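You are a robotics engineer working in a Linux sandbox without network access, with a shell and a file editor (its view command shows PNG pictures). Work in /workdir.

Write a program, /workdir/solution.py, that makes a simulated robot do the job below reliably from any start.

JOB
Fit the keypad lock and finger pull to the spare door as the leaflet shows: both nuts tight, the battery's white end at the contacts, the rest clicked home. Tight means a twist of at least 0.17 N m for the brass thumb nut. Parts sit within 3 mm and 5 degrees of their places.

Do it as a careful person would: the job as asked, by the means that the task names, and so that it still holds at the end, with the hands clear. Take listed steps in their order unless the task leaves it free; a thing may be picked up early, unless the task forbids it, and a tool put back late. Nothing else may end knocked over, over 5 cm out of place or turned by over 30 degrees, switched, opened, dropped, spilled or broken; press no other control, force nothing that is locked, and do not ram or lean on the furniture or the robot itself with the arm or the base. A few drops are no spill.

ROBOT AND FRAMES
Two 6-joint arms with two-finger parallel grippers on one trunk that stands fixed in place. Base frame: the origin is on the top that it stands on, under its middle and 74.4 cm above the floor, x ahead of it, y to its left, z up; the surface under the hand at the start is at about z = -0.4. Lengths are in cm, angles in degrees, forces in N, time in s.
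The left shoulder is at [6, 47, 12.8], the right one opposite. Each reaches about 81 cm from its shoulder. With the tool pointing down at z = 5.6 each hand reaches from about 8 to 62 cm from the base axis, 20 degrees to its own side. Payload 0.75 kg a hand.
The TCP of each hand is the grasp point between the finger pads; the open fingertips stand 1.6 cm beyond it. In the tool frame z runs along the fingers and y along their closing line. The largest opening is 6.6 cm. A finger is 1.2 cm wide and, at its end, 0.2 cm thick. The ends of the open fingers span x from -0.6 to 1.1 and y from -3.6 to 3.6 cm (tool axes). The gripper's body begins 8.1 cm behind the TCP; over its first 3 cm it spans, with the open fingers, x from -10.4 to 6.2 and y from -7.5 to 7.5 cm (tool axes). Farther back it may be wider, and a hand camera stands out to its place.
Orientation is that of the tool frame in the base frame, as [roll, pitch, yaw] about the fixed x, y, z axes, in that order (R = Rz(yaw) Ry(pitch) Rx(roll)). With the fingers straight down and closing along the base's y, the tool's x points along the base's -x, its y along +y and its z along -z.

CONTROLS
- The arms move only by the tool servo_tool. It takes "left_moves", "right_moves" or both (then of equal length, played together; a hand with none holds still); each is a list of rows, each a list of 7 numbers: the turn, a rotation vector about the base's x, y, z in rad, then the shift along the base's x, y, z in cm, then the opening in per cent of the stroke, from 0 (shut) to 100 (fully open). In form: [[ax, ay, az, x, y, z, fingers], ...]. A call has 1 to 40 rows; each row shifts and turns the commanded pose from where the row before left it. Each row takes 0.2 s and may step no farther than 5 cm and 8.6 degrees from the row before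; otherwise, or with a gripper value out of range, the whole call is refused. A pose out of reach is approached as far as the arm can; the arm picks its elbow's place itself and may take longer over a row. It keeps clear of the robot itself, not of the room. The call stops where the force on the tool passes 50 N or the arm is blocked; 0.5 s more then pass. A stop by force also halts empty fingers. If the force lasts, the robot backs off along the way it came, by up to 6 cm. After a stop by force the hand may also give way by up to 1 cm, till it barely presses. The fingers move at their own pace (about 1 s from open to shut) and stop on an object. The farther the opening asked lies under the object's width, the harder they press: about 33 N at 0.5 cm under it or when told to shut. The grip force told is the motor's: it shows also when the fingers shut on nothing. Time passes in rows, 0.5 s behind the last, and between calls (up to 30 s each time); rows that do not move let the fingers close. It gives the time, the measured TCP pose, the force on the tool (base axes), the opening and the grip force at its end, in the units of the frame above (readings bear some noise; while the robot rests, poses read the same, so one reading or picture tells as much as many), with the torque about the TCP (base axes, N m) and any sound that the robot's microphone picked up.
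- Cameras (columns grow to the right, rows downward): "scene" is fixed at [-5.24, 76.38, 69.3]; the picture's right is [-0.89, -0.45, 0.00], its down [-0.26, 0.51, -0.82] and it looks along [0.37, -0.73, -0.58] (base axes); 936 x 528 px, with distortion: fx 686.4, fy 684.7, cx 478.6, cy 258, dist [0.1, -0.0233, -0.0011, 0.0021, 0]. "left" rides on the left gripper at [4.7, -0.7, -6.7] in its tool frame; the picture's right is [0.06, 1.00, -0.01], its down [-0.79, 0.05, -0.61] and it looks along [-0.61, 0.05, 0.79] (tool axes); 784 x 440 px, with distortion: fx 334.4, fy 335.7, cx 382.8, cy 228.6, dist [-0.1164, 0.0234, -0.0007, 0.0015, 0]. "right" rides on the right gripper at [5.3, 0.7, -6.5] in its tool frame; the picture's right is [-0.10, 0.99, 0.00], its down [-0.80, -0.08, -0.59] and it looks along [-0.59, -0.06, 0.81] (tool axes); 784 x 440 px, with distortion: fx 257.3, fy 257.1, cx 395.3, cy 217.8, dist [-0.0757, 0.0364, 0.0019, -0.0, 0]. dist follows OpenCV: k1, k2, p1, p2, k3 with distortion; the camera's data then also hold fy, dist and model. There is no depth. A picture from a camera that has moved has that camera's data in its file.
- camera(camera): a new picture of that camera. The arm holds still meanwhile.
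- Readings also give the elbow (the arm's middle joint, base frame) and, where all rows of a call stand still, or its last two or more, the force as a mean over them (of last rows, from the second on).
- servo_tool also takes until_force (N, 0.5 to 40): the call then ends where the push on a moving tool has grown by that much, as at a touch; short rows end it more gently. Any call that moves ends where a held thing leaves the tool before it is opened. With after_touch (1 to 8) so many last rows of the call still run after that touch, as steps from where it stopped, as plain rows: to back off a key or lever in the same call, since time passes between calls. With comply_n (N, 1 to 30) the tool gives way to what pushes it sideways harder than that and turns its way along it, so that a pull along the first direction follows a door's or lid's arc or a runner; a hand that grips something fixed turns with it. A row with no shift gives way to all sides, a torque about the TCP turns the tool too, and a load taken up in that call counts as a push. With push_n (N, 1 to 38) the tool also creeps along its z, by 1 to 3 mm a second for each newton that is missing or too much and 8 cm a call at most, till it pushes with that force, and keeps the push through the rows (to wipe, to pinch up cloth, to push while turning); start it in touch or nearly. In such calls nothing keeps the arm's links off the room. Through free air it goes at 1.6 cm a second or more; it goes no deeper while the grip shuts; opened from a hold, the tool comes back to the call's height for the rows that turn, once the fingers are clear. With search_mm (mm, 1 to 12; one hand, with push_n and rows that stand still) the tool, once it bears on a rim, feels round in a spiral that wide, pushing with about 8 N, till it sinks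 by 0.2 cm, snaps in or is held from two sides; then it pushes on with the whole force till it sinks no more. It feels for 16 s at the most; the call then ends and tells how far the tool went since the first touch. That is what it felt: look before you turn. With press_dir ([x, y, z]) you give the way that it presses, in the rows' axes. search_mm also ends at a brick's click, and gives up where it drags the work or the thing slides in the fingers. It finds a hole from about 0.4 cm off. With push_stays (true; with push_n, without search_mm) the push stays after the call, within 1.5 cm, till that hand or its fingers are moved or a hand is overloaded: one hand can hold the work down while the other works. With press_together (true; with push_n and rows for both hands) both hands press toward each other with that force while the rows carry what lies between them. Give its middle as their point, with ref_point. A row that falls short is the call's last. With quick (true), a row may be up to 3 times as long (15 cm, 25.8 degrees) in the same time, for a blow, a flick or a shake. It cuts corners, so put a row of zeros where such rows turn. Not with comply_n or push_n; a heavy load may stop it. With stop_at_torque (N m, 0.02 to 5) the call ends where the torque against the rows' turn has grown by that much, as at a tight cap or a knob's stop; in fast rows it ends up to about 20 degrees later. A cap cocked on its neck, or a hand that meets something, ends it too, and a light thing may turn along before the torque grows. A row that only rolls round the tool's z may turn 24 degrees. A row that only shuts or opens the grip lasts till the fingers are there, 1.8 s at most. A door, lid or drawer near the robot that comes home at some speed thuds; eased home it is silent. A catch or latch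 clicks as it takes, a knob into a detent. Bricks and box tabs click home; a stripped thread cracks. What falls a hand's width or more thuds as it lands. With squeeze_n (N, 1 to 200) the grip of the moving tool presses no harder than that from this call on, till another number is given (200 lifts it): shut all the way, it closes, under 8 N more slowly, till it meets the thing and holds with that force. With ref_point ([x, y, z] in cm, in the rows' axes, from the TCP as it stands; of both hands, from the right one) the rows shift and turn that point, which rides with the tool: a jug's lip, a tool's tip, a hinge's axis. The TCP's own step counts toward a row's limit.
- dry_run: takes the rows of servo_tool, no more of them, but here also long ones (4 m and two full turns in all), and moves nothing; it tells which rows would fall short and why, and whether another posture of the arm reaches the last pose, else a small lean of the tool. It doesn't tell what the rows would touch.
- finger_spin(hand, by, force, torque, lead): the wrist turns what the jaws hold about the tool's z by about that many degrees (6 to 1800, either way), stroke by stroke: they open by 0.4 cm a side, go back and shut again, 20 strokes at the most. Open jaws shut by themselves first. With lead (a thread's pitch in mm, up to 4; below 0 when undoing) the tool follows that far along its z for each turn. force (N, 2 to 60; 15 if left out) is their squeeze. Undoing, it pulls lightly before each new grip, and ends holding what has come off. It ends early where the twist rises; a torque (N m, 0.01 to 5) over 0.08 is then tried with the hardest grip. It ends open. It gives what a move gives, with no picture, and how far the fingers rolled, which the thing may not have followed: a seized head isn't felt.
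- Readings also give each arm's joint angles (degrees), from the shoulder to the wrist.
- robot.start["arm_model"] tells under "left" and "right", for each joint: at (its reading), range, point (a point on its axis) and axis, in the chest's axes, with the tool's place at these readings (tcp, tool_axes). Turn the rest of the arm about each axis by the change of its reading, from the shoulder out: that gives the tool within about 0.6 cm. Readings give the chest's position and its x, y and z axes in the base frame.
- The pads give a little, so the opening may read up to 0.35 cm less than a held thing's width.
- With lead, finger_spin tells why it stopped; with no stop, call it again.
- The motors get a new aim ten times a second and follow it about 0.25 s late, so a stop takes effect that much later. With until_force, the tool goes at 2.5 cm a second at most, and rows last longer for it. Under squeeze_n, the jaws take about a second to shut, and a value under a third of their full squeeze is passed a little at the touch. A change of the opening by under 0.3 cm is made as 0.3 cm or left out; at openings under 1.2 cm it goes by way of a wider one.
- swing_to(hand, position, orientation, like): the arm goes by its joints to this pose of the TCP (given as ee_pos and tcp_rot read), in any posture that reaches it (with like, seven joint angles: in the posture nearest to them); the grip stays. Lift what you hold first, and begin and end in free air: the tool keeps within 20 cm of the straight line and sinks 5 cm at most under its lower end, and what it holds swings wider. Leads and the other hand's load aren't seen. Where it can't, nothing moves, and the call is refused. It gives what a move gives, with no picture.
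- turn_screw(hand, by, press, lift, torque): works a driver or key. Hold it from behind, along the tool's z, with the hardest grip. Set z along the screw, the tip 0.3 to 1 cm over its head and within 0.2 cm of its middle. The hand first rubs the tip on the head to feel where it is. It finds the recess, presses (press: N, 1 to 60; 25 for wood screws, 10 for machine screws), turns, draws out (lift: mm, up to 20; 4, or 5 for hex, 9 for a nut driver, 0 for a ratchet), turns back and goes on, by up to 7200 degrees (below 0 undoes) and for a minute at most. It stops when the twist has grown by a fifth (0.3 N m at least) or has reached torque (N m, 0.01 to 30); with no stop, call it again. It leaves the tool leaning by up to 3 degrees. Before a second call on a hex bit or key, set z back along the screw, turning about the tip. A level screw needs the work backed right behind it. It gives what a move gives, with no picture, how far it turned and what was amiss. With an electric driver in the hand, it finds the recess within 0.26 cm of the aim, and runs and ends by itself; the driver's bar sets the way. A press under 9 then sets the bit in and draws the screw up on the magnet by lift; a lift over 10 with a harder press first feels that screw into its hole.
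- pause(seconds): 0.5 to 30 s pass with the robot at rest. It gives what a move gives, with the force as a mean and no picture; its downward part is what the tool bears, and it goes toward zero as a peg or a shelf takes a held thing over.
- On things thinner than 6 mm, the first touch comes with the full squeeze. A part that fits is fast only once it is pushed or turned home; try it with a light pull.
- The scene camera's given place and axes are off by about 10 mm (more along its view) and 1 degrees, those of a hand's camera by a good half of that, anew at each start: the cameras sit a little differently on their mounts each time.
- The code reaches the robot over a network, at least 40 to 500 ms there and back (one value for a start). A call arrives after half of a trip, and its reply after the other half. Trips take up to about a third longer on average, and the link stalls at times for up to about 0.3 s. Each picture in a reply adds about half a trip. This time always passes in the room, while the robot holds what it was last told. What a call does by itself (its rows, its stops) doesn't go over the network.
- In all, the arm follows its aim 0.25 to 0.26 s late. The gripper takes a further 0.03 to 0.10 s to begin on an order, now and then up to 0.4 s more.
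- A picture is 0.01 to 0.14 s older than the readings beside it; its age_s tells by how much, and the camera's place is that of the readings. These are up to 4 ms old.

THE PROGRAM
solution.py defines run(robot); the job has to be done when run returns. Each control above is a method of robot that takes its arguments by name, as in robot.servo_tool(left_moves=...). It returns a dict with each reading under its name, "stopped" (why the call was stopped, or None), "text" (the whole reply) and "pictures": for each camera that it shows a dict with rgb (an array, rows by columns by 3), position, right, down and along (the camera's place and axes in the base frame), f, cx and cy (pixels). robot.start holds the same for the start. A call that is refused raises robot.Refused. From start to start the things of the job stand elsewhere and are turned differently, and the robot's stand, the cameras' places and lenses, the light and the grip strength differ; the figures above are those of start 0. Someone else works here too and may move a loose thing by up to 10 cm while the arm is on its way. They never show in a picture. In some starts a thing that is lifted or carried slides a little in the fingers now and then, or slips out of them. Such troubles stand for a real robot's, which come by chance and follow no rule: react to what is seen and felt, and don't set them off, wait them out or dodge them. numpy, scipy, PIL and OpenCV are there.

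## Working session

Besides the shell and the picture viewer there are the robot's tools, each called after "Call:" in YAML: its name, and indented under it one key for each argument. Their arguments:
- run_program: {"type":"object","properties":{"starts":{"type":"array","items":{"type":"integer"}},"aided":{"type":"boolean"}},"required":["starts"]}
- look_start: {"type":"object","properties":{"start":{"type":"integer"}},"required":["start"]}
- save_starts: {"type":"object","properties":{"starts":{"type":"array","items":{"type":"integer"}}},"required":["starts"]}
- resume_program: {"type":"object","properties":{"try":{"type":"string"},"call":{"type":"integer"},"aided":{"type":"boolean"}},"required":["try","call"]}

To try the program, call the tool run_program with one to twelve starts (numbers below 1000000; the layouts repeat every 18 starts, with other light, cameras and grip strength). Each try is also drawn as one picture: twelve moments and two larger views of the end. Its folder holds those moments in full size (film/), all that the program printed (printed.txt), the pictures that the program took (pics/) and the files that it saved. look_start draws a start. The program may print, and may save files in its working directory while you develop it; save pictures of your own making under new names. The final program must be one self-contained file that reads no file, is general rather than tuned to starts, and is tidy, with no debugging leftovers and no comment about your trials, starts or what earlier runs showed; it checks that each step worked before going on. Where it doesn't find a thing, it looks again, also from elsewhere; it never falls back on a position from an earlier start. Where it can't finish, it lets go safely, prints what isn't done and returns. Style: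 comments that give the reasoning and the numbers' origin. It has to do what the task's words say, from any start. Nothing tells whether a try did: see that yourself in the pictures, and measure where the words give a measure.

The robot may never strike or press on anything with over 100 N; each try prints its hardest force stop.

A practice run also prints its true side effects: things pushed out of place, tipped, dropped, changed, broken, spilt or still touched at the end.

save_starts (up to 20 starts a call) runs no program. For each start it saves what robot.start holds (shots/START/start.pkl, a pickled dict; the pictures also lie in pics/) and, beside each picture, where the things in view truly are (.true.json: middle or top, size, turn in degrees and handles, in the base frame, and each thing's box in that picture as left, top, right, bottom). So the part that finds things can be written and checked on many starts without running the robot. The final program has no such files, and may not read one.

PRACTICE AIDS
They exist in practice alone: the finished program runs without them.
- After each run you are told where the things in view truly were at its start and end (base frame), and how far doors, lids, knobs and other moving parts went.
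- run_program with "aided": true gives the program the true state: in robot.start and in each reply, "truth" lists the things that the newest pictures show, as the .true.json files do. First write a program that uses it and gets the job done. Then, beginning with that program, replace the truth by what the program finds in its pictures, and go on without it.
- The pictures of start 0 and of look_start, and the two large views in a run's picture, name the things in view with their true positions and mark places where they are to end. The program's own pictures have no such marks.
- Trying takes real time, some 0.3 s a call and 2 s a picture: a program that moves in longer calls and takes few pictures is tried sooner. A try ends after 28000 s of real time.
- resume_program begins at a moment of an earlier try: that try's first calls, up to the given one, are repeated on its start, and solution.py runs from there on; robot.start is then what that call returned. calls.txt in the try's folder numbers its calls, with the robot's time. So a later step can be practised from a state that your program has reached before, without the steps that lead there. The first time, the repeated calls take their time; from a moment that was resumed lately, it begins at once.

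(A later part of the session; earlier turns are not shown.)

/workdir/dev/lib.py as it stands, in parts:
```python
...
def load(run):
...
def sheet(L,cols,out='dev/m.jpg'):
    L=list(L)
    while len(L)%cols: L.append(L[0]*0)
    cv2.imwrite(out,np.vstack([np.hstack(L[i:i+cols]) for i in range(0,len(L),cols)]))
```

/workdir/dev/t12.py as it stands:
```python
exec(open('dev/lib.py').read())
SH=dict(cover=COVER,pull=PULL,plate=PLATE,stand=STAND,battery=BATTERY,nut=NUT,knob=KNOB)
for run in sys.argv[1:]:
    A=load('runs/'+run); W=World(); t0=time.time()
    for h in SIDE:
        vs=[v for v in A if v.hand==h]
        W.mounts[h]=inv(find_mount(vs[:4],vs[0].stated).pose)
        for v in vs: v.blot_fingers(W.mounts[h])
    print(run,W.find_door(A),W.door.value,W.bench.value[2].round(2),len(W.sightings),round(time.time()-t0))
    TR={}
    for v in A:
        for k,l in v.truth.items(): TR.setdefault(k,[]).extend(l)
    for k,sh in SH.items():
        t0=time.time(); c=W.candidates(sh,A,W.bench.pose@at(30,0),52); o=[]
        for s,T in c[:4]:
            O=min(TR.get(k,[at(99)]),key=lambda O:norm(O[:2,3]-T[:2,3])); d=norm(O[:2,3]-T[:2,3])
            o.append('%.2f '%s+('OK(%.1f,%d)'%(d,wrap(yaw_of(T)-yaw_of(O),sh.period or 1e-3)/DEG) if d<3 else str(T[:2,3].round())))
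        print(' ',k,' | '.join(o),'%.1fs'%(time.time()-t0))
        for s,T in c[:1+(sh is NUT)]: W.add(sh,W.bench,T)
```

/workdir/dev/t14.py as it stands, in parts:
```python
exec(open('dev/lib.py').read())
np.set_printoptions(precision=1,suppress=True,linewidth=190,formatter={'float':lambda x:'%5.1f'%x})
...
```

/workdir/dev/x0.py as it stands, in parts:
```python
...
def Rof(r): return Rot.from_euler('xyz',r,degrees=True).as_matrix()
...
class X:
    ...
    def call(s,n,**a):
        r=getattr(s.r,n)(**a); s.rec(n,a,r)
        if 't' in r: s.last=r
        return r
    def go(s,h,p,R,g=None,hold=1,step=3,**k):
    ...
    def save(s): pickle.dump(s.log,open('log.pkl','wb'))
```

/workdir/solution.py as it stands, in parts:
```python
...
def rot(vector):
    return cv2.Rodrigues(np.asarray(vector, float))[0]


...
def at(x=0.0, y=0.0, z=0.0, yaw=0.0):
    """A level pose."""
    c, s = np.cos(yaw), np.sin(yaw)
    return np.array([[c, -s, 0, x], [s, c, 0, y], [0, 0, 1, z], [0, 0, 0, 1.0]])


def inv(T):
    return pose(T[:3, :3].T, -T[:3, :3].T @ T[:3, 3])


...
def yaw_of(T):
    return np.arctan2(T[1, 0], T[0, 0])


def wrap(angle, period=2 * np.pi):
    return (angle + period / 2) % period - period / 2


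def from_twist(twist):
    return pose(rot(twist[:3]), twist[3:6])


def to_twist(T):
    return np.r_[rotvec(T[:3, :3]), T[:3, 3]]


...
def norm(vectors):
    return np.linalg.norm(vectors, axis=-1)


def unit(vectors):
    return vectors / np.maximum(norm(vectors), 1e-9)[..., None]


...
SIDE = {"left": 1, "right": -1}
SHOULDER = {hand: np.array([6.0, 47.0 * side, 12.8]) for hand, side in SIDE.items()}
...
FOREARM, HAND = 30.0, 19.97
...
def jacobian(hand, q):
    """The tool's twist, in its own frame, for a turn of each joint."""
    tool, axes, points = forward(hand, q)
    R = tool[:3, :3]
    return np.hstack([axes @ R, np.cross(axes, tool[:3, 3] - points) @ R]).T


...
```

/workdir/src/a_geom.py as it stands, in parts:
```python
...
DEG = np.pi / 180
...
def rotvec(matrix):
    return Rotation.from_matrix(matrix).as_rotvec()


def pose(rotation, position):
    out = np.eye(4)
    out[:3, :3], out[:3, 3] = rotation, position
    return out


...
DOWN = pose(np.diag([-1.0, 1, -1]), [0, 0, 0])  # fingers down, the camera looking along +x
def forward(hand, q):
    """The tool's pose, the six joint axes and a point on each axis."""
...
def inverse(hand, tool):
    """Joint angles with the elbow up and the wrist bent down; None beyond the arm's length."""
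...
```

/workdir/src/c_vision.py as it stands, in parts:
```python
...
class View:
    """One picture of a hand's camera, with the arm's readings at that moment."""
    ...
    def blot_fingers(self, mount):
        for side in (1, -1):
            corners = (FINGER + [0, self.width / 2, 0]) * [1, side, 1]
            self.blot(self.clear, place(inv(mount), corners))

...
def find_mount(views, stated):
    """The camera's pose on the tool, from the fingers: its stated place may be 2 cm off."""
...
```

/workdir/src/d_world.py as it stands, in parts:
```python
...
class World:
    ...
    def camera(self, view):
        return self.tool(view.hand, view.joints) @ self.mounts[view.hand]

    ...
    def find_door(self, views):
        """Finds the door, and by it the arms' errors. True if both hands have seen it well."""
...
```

Call:
run_program:
  starts: [15,4]
  aided: true

```text
start 15: the program ran to its end; ended at 190 s after 242 calls; force stops 0; side effects: none; picture: runs/010_start15/film.png
truly, at the start (base frame, cm): lock plate middle [45.9, 44.1, 1.5], turned 177.0 degrees; blue finger pull middle [35.7, -27.6, 0.3], turned 76.0 degrees; brass thumb nut middle [13.7, -16.3, 0.0], turned 178.0 degrees; brass thumb nut middle [48.4, 27.4, 0.0], turned 25.0 degrees; green block battery middle [33.7, -36.6, 0.2], turned -154.0 degrees; keypad cover middle [36.8, 17.3, 0.9], turned -90.0 degrees; silver lock knob middle [38.5, -40.2, 0.6], turned 146.0 degrees; red master key middle [44.2, -44.1, 2.0], turned 120.0 degrees; key stand middle [44.2, -44.1, 0.2], turned -60.0 degrees; keypad lock leaflet middle [67.3, 9.9, 12.7], turned -89.0 degrees
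truly, at the end (base frame, cm): lock plate middle [45.9, 44.1, 1.5], turned 177.0 degrees; blue finger pull middle [35.7, -27.6, 0.3], turned 76.0 degrees; brass thumb nut middle [13.7, -16.3, 0.0], turned 178.0 degrees; brass thumb nut middle [48.4, 27.4, 0.0], turned 25.0 degrees; green block battery middle [33.7, -36.6, 0.2], turned -154.0 degrees; keypad cover middle [36.8, 17.3, 0.9], turned -90.0 degrees; silver lock knob middle [38.5, -40.2, 0.6], turned 146.0 degrees; red master key middle [44.2, -44.1, 2.0], turned 120.0 degrees; key stand middle [44.2, -44.1, 0.2], turned -60.0 degrees; keypad lock leaflet middle [67.3, 9.9, 12.7], turned -89.0 degrees

start 4: the program ran to its end; ended at 255 s after 242 calls; force stops 0; side effects: none; picture: runs/010_start4/film.png
truly, at the start (base frame, cm): lock plate middle [3.3, 30.0, 1.3], turned 71.0 degrees; blue finger pull middle [33.8, -32.7, 0.1], turned -142.0 degrees; brass thumb nut middle [16.9, -26.1, -0.2], turned -14.0 degrees; brass thumb nut middle [33.4, -18.4, -0.2], turned -9.0 degrees; green block battery middle [42.5, 33.7, -0.1], turned -15.0 degrees; keypad cover middle [31.4, 49.0, 0.6], turned 30.0 degrees; silver lock knob middle [12.1, -12.8, 0.3], turned -113.0 degrees; red master key middle [20.8, -31.8, 1.7], turned 97.0 degrees; keypad lock leaflet middle [60.2, 32.0, 11.8], turned -87.0 degrees; key stand middle [20.8, -31.8, 0.0], turned -83.0 degrees
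truly, at the end (base frame, cm): lock plate middle [3.3, 30.0, 1.3], turned 71.0 degrees; blue finger pull middle [33.8, -32.7, 0.1], turned -142.0 degrees; brass thumb nut middle [16.9, -26.1, -0.2], turned -14.0 degrees; brass thumb nut middle [33.4, -18.4, -0.2], turned -9.0 degrees; green block battery middle [42.5, 33.7, -0.1], turned -15.0 degrees; keypad cover middle [31.4, 49.0, 0.6], turned 30.0 degrees; silver lock knob middle [12.1, -12.8, 0.3], turned -113.0 degrees; red master key middle [20.8, -31.8, 1.7], turned 97.0 degrees; key stand middle [20.8, -31.8, 0.0], turned -83.0 degrees; keypad lock leaflet middle [60.2, 32.0, 11.8], turned -87.0 degrees
```

```bash
cd /workdir && cat > dev/t15.py <<'E'
exec(open('dev/lib.py').read())
ims=[]
for run in sys.argv[1:]:
    o=pickle.load(open(f'runs/{run}/stair.pkl','rb'))
    for j in range(6):
        r=[a for a in o if a[0]==j]; c=np.cumsum([a[1][j] for a in r])/DEG; q=(np.array([a[2] for a in r])-r[0][2])/DEG
        im=np.full((300,420,3),255,np.uint8); s=120/abs(c).max(); cv2.rectangle(im,(0,0),(419,299),0)
        pl=lambda y,col,t:cv2.polylines(im,[np.c_[10+np.arange(len(y))*10,170-y*s].astype(np.int32)],False,col,t)
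        for k in range(6): pl(q[:,k],(190,190,190),1)
        pl(c,(255,0,0),1); pl(q[:,j],(0,0,255),2); cv2.putText(im,f'{run} j{j} max {c.max():.1f}',(3,12),0,.45,(0,0,0)); ims.append(im)
sheet(ims,3)
E
python dev/t15.py 010_start15 010_start4
```

```text
(no output)
```

View /workdir/dev/m.jpg

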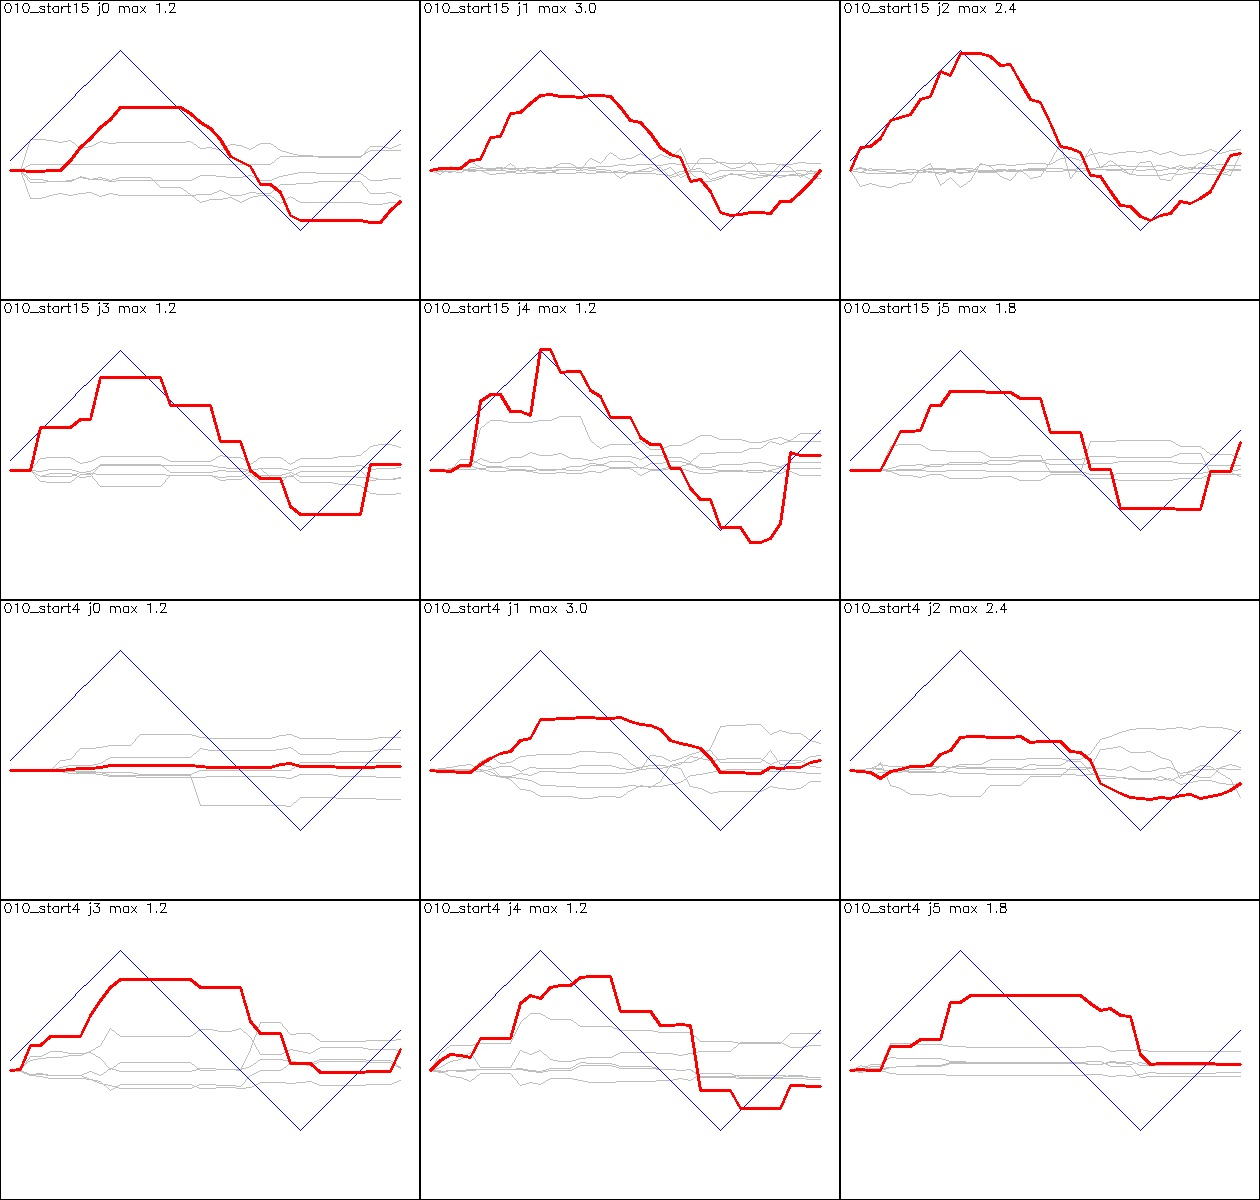

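```bash
cd /workdir && cat src/a_geom.py dev/x0.py - > solution.py <<'E'
def run(robot):
    x=X(robot); h='left'
    np.set_printoptions(precision=2,suppress=True,linewidth=190)
    def rd():
        return pose(Rof(x.last[h+'_tcp_rot']),x.last[h+'_ee_pos'])
    x.go(h,[33,10,28],DOWN); x.go(h,[33,10,14],DOWN)
    rng=np.random.default_rng(0); out={}
    A=np.array([3,-4.5,-3.5,2,2,2.5])*DEG
    prof={'fast':[.5,1,1,.5,0,0],'slow':[.5,1,1,.83,.67,.5,.33,.17,0,0],'decel':[.5,1,1,.6,.35,.2,.1,.04,0,0],'vslow':[.5,1,1,.6,.4,.3,.25,.2,.15,.1,.05,0,0],'dither':[1,1,-.8,-.8,.65,.65,-.5,-.5,.4,.4,-.3,-.3,.22,.22,-.15,-.15,.1,.1,-.05,-.05,0,0],'jump':[1,1,1,0,0]}
    qc=inverse(h,rd()); q0=qc.copy()
    for name,p in prof.items():
        L=[]
        for i in range(10):
            qn=q0+rng.normal(0,.25*DEG,6); Ts=[forward(h,qc)[0]]+[forward(h,qn+A*u)[0] for u in p]; qc=qn
            x.call('servo_tool',left_moves=[[*rotvec(b[:3,:3]@a[:3,:3].T),*(b[:3,3]-a[:3,3]),100] for a,b in zip(Ts,Ts[1:])])
            L.append(np.r_[(inverse(h,rd())-qc)/DEG,10*(rd()[:3,3]-Ts[-1][:3,3])])
        a=rd(); x.call('pause',seconds=3); L=np.array(L)[1:]; out[name]=L
        open('o.txt','a').write(f'{name} mean {L.mean(0)[:6]} sd {L.std(0)} creep {10*(rd()-a)[:3,3]}\n')
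    x.save()
E
```

```text
(no output)
```

Call:
run_program:
  starts: [15,4,7]
  aided: true

```text
start 15: the program crashed; ended at 119 s after 47 calls; force stops 0; side effects: none; picture: runs/011_start15/film.png
truly, at the start (base frame, cm): lock plate middle [45.9, 44.1, 1.5], turned 177.0 degrees; blue finger pull middle [35.7, -27.6, 0.3], turned 76.0 degrees; brass thumb nut middle [13.7, -16.3, 0.0], turned 178.0 degrees; brass thumb nut middle [48.4, 27.4, 0.0], turned 25.0 degrees; green block battery middle [33.7, -36.6, 0.2], turned -154.0 degrees; keypad cover middle [36.8, 17.3, 0.9], turned -90.0 degrees; silver lock knob middle [38.5, -40.2, 0.6], turned 146.0 degrees; red master key middle [44.2, -44.1, 2.0], turned 120.0 degrees; key stand middle [44.2, -44.1, 0.2], turned -60.0 degrees; keypad lock leaflet middle [67.3, 9.9, 12.7], turned -89.0 degrees
truly, at the end (base frame, cm): lock plate middle [45.9, 44.1, 1.5], turned 177.0 degrees; blue finger pull middle [35.7, -27.6, 0.3], turned 76.0 degrees; brass thumb nut middle [13.7, -16.3, 0.0], turned 178.0 degrees; brass thumb nut middle [48.4, 27.4, 0.0], turned 25.0 degrees; green block battery middle [33.7, -36.6, 0.2], turned -154.0 degrees; keypad cover middle [36.8, 17.3, 0.9], turned -90.0 degrees; silver lock knob middle [38.5, -40.2, 0.6], turned 146.0 degrees; red master key middle [44.2, -44.1, 2.0], turned 120.0 degrees; key stand middle [44.2, -44.1, 0.2], turned -60.0 degrees; keypad lock leaflet middle [67.3, 9.9, 12.7], turned -89.0 degrees
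Traceback (most recent call last):
  File "solution.py", line 184, in run
    x.call('servo_tool',left_moves=[[*rotvec(b[:3,:3]@a[:3,:3].T),*(b[:3,3]-a[:3,3]),100] for a,b in zip(Ts,Ts[1:])])
    ~~~~~~^^^^^^^^^^^^^^^^^^^^^^^^^^^^^^^^^^^^^^^^^^^^^^^^^^^^^^^^^^^^^^^^^^^^^^^^^^^^^^^^^^^^^^^^^^^^^^^^^^^^^^^^^^^
  File "solution.py", line 156, in call
    r=getattr(s.r,n)(**a); s.rec(n,a,r)
Refused: row 1 steps farther than a row can; nothing moved

start 4: the program crashed; ended at 132 s after 47 calls; force stops 0; side effects: none; picture: runs/011_start4/film.png
truly, at the start (base frame, cm): lock plate middle [3.3, 30.0, 1.3], turned 71.0 degrees; blue finger pull middle [33.8, -32.7, 0.1], turned -142.0 degrees; brass thumb nut middle [16.9, -26.1, -0.2], turned -14.0 degrees; brass thumb nut middle [33.4, -18.4, -0.2], turned -9.0 degrees; green block battery middle [42.5, 33.7, -0.1], turned -15.0 degrees; keypad cover middle [31.4, 49.0, 0.6], turned 30.0 degrees; silver lock knob middle [12.1, -12.8, 0.3], turned -113.0 degrees; red master key middle [20.8, -31.8, 1.7], turned 97.0 degrees; keypad lock leaflet middle [60.2, 32.0, 11.8], turned -87.0 degrees; key stand middle [20.8, -31.8, 0.0], turned -83.0 degrees
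truly, at the end (base frame, cm): lock plate middle [3.3, 30.0, 1.3], turned 71.0 degrees; blue finger pull middle [33.8, -32.7, 0.1], turned -142.0 degrees; brass thumb nut middle [16.9, -26.1, -0.2], turned -14.0 degrees; brass thumb nut middle [33.4, -18.4, -0.2], turned -9.0 degrees; green block battery middle [42.5, 33.7, -0.1], turned -15.0 degrees; keypad cover middle [31.4, 49.0, 0.6], turned 30.0 degrees; silver lock knob middle [12.1, -12.8, 0.3], turned -113.0 degrees; red master key middle [20.8, -31.8, 1.7], turned 97.0 degrees; keypad lock leaflet middle [60.2, 32.0, 11.8], turned -87.0 degrees; key stand middle [20.8, -31.8, 0.0], turned -83.0 degrees
Traceback (most recent call last):
  File "solution.py", line 184, in run
    x.call('servo_tool',left_moves=[[*rotvec(b[:3,:3]@a[:3,:3].T),*(b[:3,3]-a[:3,3]),100] for a,b in zip(Ts,Ts[1:])])
    ~~~~~~^^^^^^^^^^^^^^^^^^^^^^^^^^^^^^^^^^^^^^^^^^^^^^^^^^^^^^^^^^^^^^^^^^^^^^^^^^^^^^^^^^^^^^^^^^^^^^^^^^^^^^^^^^^
  File "solution.py", line 156, in call
    r=getattr(s.r,n)(**a); s.rec(n,a,r)
Refused: row 1 steps farther than a row can; nothing moved

start 7: the program crashed; ended at 118 s after 47 calls; force stops 0; side effects: none; picture: runs/011_start7/film.png
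truly, at the start (base frame, cm): lock plate middle [38.8, 14.2, 2.2], turned 41.0 degrees; blue finger pull middle [33.0, -32.0, 1.0], turned -144.0 degrees; brass thumb nut middle [4.6, -19.3, 0.7], turned -79.0 degrees; brass thumb nut middle [14.9, -33.7, 0.7], turned 77.0 degrees; green block battery middle [25.8, -41.9, 0.9], turned -27.0 degrees; keypad cover middle [33.3, 36.1, 1.6], turned -39.0 degrees; silver lock knob middle [46.3, 30.9, 1.3], turned 122.0 degrees; red master key middle [41.8, -43.0, 2.7], turned 92.0 degrees; key stand middle [41.8, -43.0, 0.9], turned -88.0 degrees; keypad lock leaflet middle [65.1, 17.3, 13.2], turned -90.0 degrees
truly, at the end (base frame, cm): lock plate middle [38.8, 14.2, 2.2], turned 41.0 degrees; blue finger pull middle [33.0, -32.0, 1.0], turned -144.0 degrees; brass thumb nut middle [4.6, -19.3, 0.7], turned -79.0 degrees; brass thumb nut middle [14.9, -33.7, 0.7], turned 77.0 degrees; green block battery middle [25.8, -41.9, 0.9], turned -27.0 degrees; keypad cover middle [33.3, 36.1, 1.6], turned -39.0 degrees; silver lock knob middle [46.3, 30.9, 1.3], turned 122.0 degrees; red master key middle [41.8, -43.0, 2.7], turned 92.0 degrees; keypad lock leaflet middle [65.1, 17.3, 13.2], turned -90.0 degrees; key stand middle [41.8, -43.0, 0.9], turned -88.0 degrees
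Traceback (most recent call last):
  File "solution.py", line 184, in run
    x.call('servo_tool',left_moves=[[*rotvec(b[:3,:3]@a[:3,:3].T),*(b[:3,3]-a[:3,3]),100] for a,b in zip(Ts,Ts[1:])])
    ~~~~~~^^^^^^^^^^^^^^^^^^^^^^^^^^^^^^^^^^^^^^^^^^^^^^^^^^^^^^^^^^^^^^^^^^^^^^^^^^^^^^^^^^^^^^^^^^^^^^^^^^^^^^^^^^^
  File "solution.py", line 156, in call
    r=getattr(s.r,n)(**a); s.rec(n,a,r)
Refused: row 1 steps farther than a row can; nothing moved
```

```bash
cd /workdir && tail -n 9 runs/011_*/o.txt
```

```text
==> runs/011_start15/o.txt <==
fast mean [ 0.02 -1.07  0.26  0.15 -0.23  0.01] sd [0.08 0.22 0.35 0.12 0.3  0.07 0.39 0.63 0.71] creep [ 0.   0.  -0.1]
slow mean [ 0.16 -1.01  0.2   0.2  -0.24 -0.02] sd [0.09 0.16 0.23 0.14 0.19 0.09 0.53 0.5  0.74] creep [0. 0. 0.]
decel mean [ 0.23 -1.05  0.29  0.14 -0.32  0.08] sd [0.05 0.13 0.15 0.09 0.2  0.08 0.29 0.5  0.69] creep [0. 0. 0.]
vslow mean [ 0.17 -1.05  0.33  0.18 -0.44 -0.1 ] sd [0.1  0.07 0.11 0.11 0.1  0.09 0.51 0.36 0.57] creep [0. 0. 0.]

==> runs/011_start4/o.txt <==
fast mean [ 1.33  2.97  2.87 -0.79  0.89  0.45] sd [ 0.48  1.65  0.93  0.39  0.4   0.36  3.68  2.33 17.68] creep [ 0.1  0.  -0.1]
slow mean [ 1.52  3.65  3.12 -1.02  0.92  0.22] sd [0.12 0.26 0.34 0.1  0.19 0.16 1.11 0.98 0.72] creep [0. 0. 0.]
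decel mean [ 1.62  3.6   3.25 -1.04  0.75  0.27] sd [0.07 0.13 0.22 0.09 0.16 0.09 0.62 0.56 0.76] creep [ 0.   0.  -0.1]
vslow mean [ 1.6   3.66  3.06 -1.11  0.99  0.27] sd [0.09 0.14 0.21 0.14 0.12 0.17 0.48 0.66 0.93] creep [0. 0. 0.]

==> runs/011_start7/o.txt <==
fast mean [ 0.19 -0.81  0.35  0.15 -0.11  0.46] sd [0.16 0.24 0.44 0.11 0.25 0.19 1.11 1.25 1.41] creep [ 0.   0.3 -0.6]
slow mean [ 0.32 -0.65  0.22  0.14 -0.14  0.29] sd [0.13 0.08 0.24 0.11 0.21 0.11 0.76 0.71 1.29] creep [ 0.3  0.4 -0.3]
decel mean [ 0.34 -0.62  0.33  0.24 -0.34  0.4 ] sd [0.07 0.15 0.24 0.04 0.23 0.07 0.76 0.52 0.76] creep [0. 0. 0.]
vslow mean [ 0.31 -0.78  0.51  0.22 -0.48  0.28] sd [0.09 0.16 0.26 0.1  0.19 0.15 0.66 0.58 0.71] creep [0. 0. 0.]
```

```bash
cd /workdir && ls runs/011_start4/film; python - <<'E'
import pickle
log=pickle.load(open('runs/011_start4/log.pkl','rb'))
for n,a,d,c in log[:9]: print(d['left_ee_pos'],d['left_wrist_force'],d['right_ee_pos'],d['right_wrist_force'],d['stopped'])
for s in range(18):
    d=pickle.load(open(f'shots/{s}/start.pkl','rb')); print(s,[round(x) for x in d['left_ee_pos']],[round(x) for x in d['right_ee_pos']],end='; ')
E
```

```text
00_0s.png
01_12s.png
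02_25s.png
03_37s.png
04_48s.png
05_61s.png
06_72s.png
07_84s.png
08_97s.png
09_110s.png
10_124s.png
11_132s.pngTraceback (most recent call last):
  File "<stdin>", line 2, in <module>
FileNotFoundError: [Errno 2] No such file or directory: 'runs/011_start4/log.pkl'
```

```bash
cd /workdir && python - <<'E'
import pickle
log=pickle.load(open('runs/010_start4/log.pkl','rb'))
for n,a,d,c in log[:5]: print(d['left_ee_pos'],d['left_wrist_force'],d['right_ee_pos'],d['right_wrist_force'],d['stopped'])
for s in range(18):
    d=pickle.load(open(f'shots/{s}/start.pkl','rb')); print(s,[round(x) for x in d['left_ee_pos']],[round(x) for x in d['right_ee_pos']],end='; ')
E
```

```text
[32.7, 26.16, 28.18] [0.4, 0.3, 1.3] [28.46, -3.5, 22.11] [-0.7, -0.5, -0.5] None
[33.0, 10.28, 27.88] [-5.8, 6.7, -5.6] [28.55, -3.51, 22.11] [1.7, 3.1, 0.8] None
[33.83, 9.59, 20.11] [4.8, -3.1, 34.0] [28.41, -4.07, 18.84] [-5.0, -9.3, -29.1] None
[33.83, 9.59, 20.11] [2.9, -0.1, 30.0] [28.41, -4.07, 18.83] [-5.3, -8.9, -27.7] None
[33.83, 9.59, 20.11] [2.8, 1.6, 29.9] [28.41, -4.07, 18.83] [-3.1, -9.4, -27.4] None
0 [40, 47, 27] [31, -28, 28]; 1 [34, 9, 24] [31, -16, 23]; 2 [35, 5, 23] [29, -21, 32]; 3 [32, 14, 22] [32, -15, 22]; 4 [33, 26, 28] [28, -4, 22]; 5 [34, 25, 26] [33, -11, 26]; 6 [29, 0, 22] [27, -23, 33]; 7 [34, 10, 26] [31, -16, 23]; 8 [30, 19, 26] [33, -11, 23]; 9 [29, 1, 23] [36, -29, 23]; 10 [31, 17, 29] [34, -10, 22]; 11 [34, 9, 23] [31, -17, 23]; 12 [37, 31, 27] [35, -6, 22]; 13 [33, 13, 23] [27, -10, 27]; 14 [34, 10, 23] [32, -14, 23]; 15 [29, 2, 22] [36, -35, 28]; 16 [28, 8, 27] [31, -16, 23]; 17 [34, 8, 23] [32, -14, 23]; 
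```

View /workdir/runs/011_start4/film/03_37s.png

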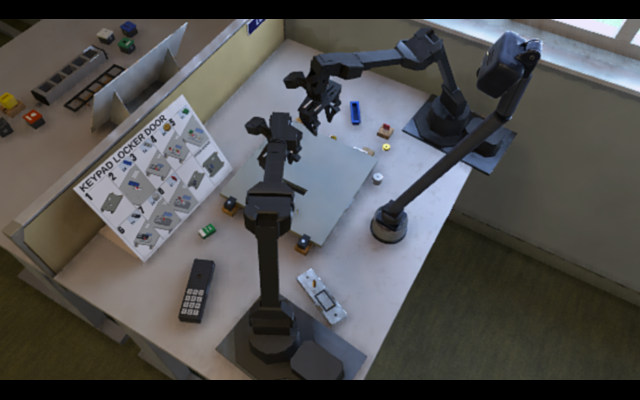

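```bash
cd /workdir
sed -n '/^def run/,$p' runs/007_start0/solution.py
```

```text
def run(robot):
    x=X(robot)
    try:
        S={'left':1,'right':-1}
        for h,s in S.items():
            x.go(h,[30,30*s,32],DOWN); x.pic(h)
        for h,s in S.items():
            x.go(h,[42,32*s,32],DOWN,g=0); x.pic(h)
            x.go(h,[26,38*s,32],DOWN); x.pic(h)
            x.go(h,[26,14*s,28],DOWN); x.pic(h)
            x.go(h,[32,16*s,28],Rz(-70*s)@DOWN); x.pic(h)
            x.go(h,[14,24*s,30],Rz(-40*s)@DOWN,g=50); x.pic(h)
            x.go(h,[4,24*s,30],DOWN,g=0); x.pic(h)
        x.pic('scene')
    finally: x.save()
```

```bash
cd /workdir && cat > src/e_motion.py <<'E'
# ------------------------------------------------------------------------------------------
# Moving. Rows are relative and friction holds each joint up to a degree off its aim, so every
# move starts from the reading and is checked by the reading. Poses here are the tool's true ones.
# ------------------------------------------------------------------------------------------

STROKE = 6.6
# A joint that is nudged sticks and then jumps; one that comes the same way each time, slowing
# down, stops alike to a tenth of a degree. The run-up is about twice each joint's dead band.
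RUN_UP = np.array([2.0, -4.0, -3.0, 1.8, 1.8, 2.2]) * DEG
RUN_UP_COURSE = (0.5, 1, 1, 0.6, 0.38, 0.25, 0.17, 0.1, 0.05, 0, 0)


class Setback(Exception):
    """A step went wrong, or cannot be done as things stand."""


class Arm:
    def __init__(self, robot, world, hand):
        self.robot, self.world, self.hand = robot, world, hand
        self.opening = STROKE
        self.held = self.grip = None  # the shape in the fingers and its pose in the tool's frame
        self.read(robot.start)
        picture = robot.start["pictures"].get(hand) or robot.camera(camera=hand)["pictures"][hand]
        axes = np.column_stack([picture["right"], picture["down"], picture["along"]])
        self.stated_mount = inv(self.reading) @ pose(rot(rotvec(axes)), picture["position"])

    def read(self, reply):
        hand, self.reply = self.hand, reply
        turn = Rotation.from_euler("xyz", reply[hand + "_tcp_rot"], degrees=True).as_matrix()
        self.width = reply[hand + "_gripper_width"]
        self.force = np.array(reply.get(hand + "_mean force", reply[hand + "_wrist_force"]))
        # Joints and pose come rounded; taken together they are finer than either.
        q = np.delete(reply[hand + "_joint angles"], 2) * DEG
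        miss = to_twist(inv(forward(hand, q)[0]) @ pose(turn, reply[hand + "_ee_pos"]))
        grain = np.array([0.03 * DEG] * 3 + [0.008] * 3)
        table = np.vstack([jacobian(hand, q) / grain[:, None], np.eye(6) / (0.05 * DEG)])
        self.q = q + np.linalg.lstsq(table, np.r_[miss / grain, np.zeros(6)], rcond=None)[0]
        self.reading = forward(hand, self.q)[0]

    @property
    def tool(self):
        return self.world.tool(self.hand, self.q)

    def joints(self, tool):
        q = self.world.joints(self.hand, tool)
        if q is None:
            raise Setback(f"the {self.hand} arm cannot reach {tool[:3, 3].round()}")
        return q

    def send(self, poses, **options):
        """Shifts the arm's aim as from each of these readings to the next. Tells why it stopped."""
        opening = float(np.clip(100 * self.opening / STROKE, 0, 100))
        rows = []
        for before, after in zip(poses, poses[1:]):
            step = np.r_[rotvec(after[:3, :3] @ before[:3, :3].T), after[:3, 3] - before[:3, 3]]
            parts = int(max(norm(step[:3]) / (8 * DEG), norm(step[3:]) / 4.5)) + 1
            rows += [[*(step / parts).tolist(), opening]] * parts
        for first in range(0, len(rows), 40):
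            moves = {self.hand + "_moves": rows[first:first + 40]}
            self.read(self.robot.servo_tool(**moves, **options))
            if self.reply["stopped"]:
                break
        return self.reply["stopped"]

    def set_fingers(self, opening, **options):
        self.opening = opening
        self.send([self.reading] * 4, **options)

    def shift(self, by, step=0.5, **options):
        count = int(norm(np.array(by)) / step) + 1
        return self.send([at(*np.array(by) * share) for share in np.linspace(0, 1, count + 1)],
                         **options)

    def line(self, tool, step=1.5, **options):
        goal = forward(self.hand, self.joints(tool))[0]
        twist = to_twist(inv(self.reading) @ goal)
        count = int(max(norm(twist[3:]), norm(twist[:3]) / (4 * DEG)) / step) + 1
        return self.send([self.reading @ from_twist(twist * share)
                          for share in np.linspace(0, 1, count + 1)], **options)

    def within_reach(self, reading):
        """The same pose, drawn in toward the shoulder as far as the arm's length asks."""
        wrist = reading[:3, 3] - HAND * reading[:3, 2] - SHOULDER[self.hand]
        excess = norm(wrist[:2]) - np.sqrt(max(60.2**2 - wrist[2]**2, 1))
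        return at(*(-max(excess, 0) * unit(wrist[:2]))) @ reading

    def rise(self, height, step=1.0):
        """Straight up until the TCP is at least at this height."""
        for _ in range(5):
            missing = height - self.tool[2, 3]
            if missing < 0.1:
                return
            lifts = np.linspace(0, missing + 0.8, int(missing / step) + 3)
            self.send([self.within_reach(at(z=lift) @ self.reading) for lift in lifts])
        raise Setback(f"the {self.hand} hand is held down")

    def course(self, start, end, height):
        """Readings from one posture to another by the joints, with the TCP no lower than height."""
        ends = [forward(self.hand, q)[0] for q in (start, end)]
        count = int(max(norm(ends[1][:3, 3] - ends[0][:3, 3]) / 2.5,
                        abs(end - start).max() / (6 * DEG))) + 3
        heights = [max(height, self.world.tool(self.hand, q)[2, 3]) for q in (start, end)]
        out = []
        for share in (1 - np.cos(np.linspace(0, np.pi, count + 1))) / 2:
            q = start + share * (end - start)
            lift = np.interp(share, (0, 1), heights) - self.world.tool(self.hand, q)[2, 3]
            out.append(self.within_reach(at(z=lift) @ forward(self.hand, q)[0]))
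        return out

    def settle(self, tool, miss_of, tries):
        """Repeats a run-up from above until miss_of(the tool's pose) is under 1; tells that miss."""
        goal = self.joints(tool)
        run_up = RUN_UP * [1, 1, -1 if goal[2] < 25 * DEG else 1, 1, 1, 1]  # keep the elbow bent
        aim, biases = self.q, []
        for _ in range(tries):
            # The first landing tells what to allow for; later ones are averaged against scatter.
            before, aim = aim, goal - (np.mean(biases[1:] or biases, axis=0) if biases else 0)
            course = [before] + [aim + run_up * share for share in RUN_UP_COURSE]
            if self.send([forward(self.hand, q)[0] for q in course]):
                raise Setback(f"the {self.hand} arm was stopped: {self.reply['stopped']}")
            biases.append(self.q - aim)
            if miss_of(self.tool) < 1:
                break
        LOG("   settle", len(biases), round(miss_of(self.tool), 2))  # dev
        return miss_of(self.tool)

    def view(self):
        self.read(self.robot.pause(seconds=0.5))  # the joints creep a little after a move
        picture = self.robot.camera(camera=self.hand)["pictures"][self.hand]
        holding = [(self.held, self.grip)] if self.held else []
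        view = View(self.hand, picture, self.q, self.width, holding)
        if self.hand in self.world.mounts:
            view.blot_fingers(self.world.mounts[self.hand])
        VIEW(view)  # dev
        return view


E
cat > dev/hook.py <<'E'
import pickle as _pk, time as _tm, traceback as _tb
np.set_printoptions(precision=2,suppress=True,linewidth=200)
class _D: n=0; t=0; log=[]; views=[]; truth={}; job=None; states=[]
def LOG(*a):
    open('log.txt','a').write(f'[{_D.n} {_D.t:.0f}s] '+' '.join(('%.2f'%x if isinstance(x,float) else str(x)) for x in a)+'\n')
def VIEW(v):
    v.n=_D.n; _D.views.append(dict(n=_D.n,hand=v.hand,joints=v.joints,width=v.width,holding=[(type(s).__name__,g) for s,g in v.holding],lens={k:x for k,x in v.lens.items() if k!='rgb'},truth=_D.now))
    if _D.job is not None and v.hand in _D.job.world.mounts:
        w=_D.job.world; _D.views[-1].update(camera=w.camera(v),mount=w.mounts[v.hand],present=[(type(s.shape).__name__,s.pose) for s in w.present])
def TRUTH(shape,T):
    l=_D.truth.get(shape.name.split()[-1])
    if not l: return ''
    t=min(l,key=lambda t:norm(np.array(t['centre'][:2])-T[:2,3]))
    return f"truth-est {np.r_[t['centre'][:2],t['foot_top_z'][0]]-T[:3,3]} yaw {wrap((t['yaw']+90)*DEG-yaw_of(T),shape.period or 1e-4)/DEG:.1f} tilt {t['tilt']}"
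def TW(T):
    t=to_twist(T); return f'{t[3:]} r{(t[:3]/DEG).round(1)}'
class _R:
    def __init__(s,r): s._r=r; s.start=r.start; s.Refused=r.Refused; s._k=set(r.start)|{'taken'}
    def __getattr__(s,n):
        def f(**a):
            _D.n+=1; r=getattr(s._r,n)(**a); _D.t=r.get('t',_D.t); _D.now=r.get('truth',[])
            o={}
            for t in _D.now: o.setdefault(t['name'].split()[-1],[]).append(t)
            _D.truth.update(o)
            _D.log.append((_D.n,n,a,{k:v for k,v in r.items() if k not in('pictures',)}))
            x=[l for l in r['text'].split('\n') if l and not l.startswith(('t:','left_','right_','chest ','taken')) and 'allow a turn' not in l]
            if x and n!='camera': LOG('      >',n,{k:v for k,v in a.items() if 'moves' not in k},' | '.join(x)[:400])
            return r
        return f
_run=run
def run(robot):
    try: _run(_R(robot))
    except Exception: LOG(_tb.format_exc()); raise
    finally: LOG('cpu',_tm.process_time()); _pk.dump(dict(log=_D.log,views=_D.views),open('dev.pkl','wb'))
E
cat > dev/build.py <<'E'
import glob,sys,re
s=''.join(open(f).read().rstrip('\n')+'\n\n\n' for f in sorted(glob.glob('/workdir/src/[a-z]_*.py')))
if len(sys.argv)>1 and sys.argv[1]=='final':
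    s='\n'.join(l for l in s.split('\n') if not l.endswith('# dev')).rstrip('\n')+'\n'
else:
    for f in sys.argv[1:]: s+=open(f).read()+'\n'
    s+=open('/workdir/dev/hook.py').read()
open('/workdir/solution.py','w').write(s); compile(s,'solution.py','exec')
E
cat > dev/e1.py <<'E'
def run(robot):
    W=World(); arms={h:Arm(robot,W,h) for h in SIDE}; views=[]
    def go(a,x,y,z,yaw):
        s=SIDE[a.hand]; a.send(a.course(a.q,a.joints(at(x,y*s,z,yaw*s*DEG)@DOWN),0))
    for a in arms.values(): go(a,28,38,30,0)
    for h,a in arms.items():
        vs=[]
        for p,g in(((28,38,30,0),0),((40,30,30,0),0),((30,26,30,-60),6.6),((26,16,28,-15),4),((16,24,30,-40),6.6),((2,24,30,0),2),((14,26,30,50),0)):
            a.opening=g; go(a,*p); vs.append(a.view())
        go(a,28,38,30,0)
        f=find_mount([v for v in vs if v.width>1.5],a.stated_mount); W.mounts[h]=inv(f.pose); LOG(h,f.share)
        for v in vs: v.blot_fingers(W.mounts[h])
        views+=vs
    LOG(W.find_door(views),W.door.value,W.bench.value[2],len(W.sightings))
E
python dev/build.py dev/e1.py
```

```text
(no output)
```

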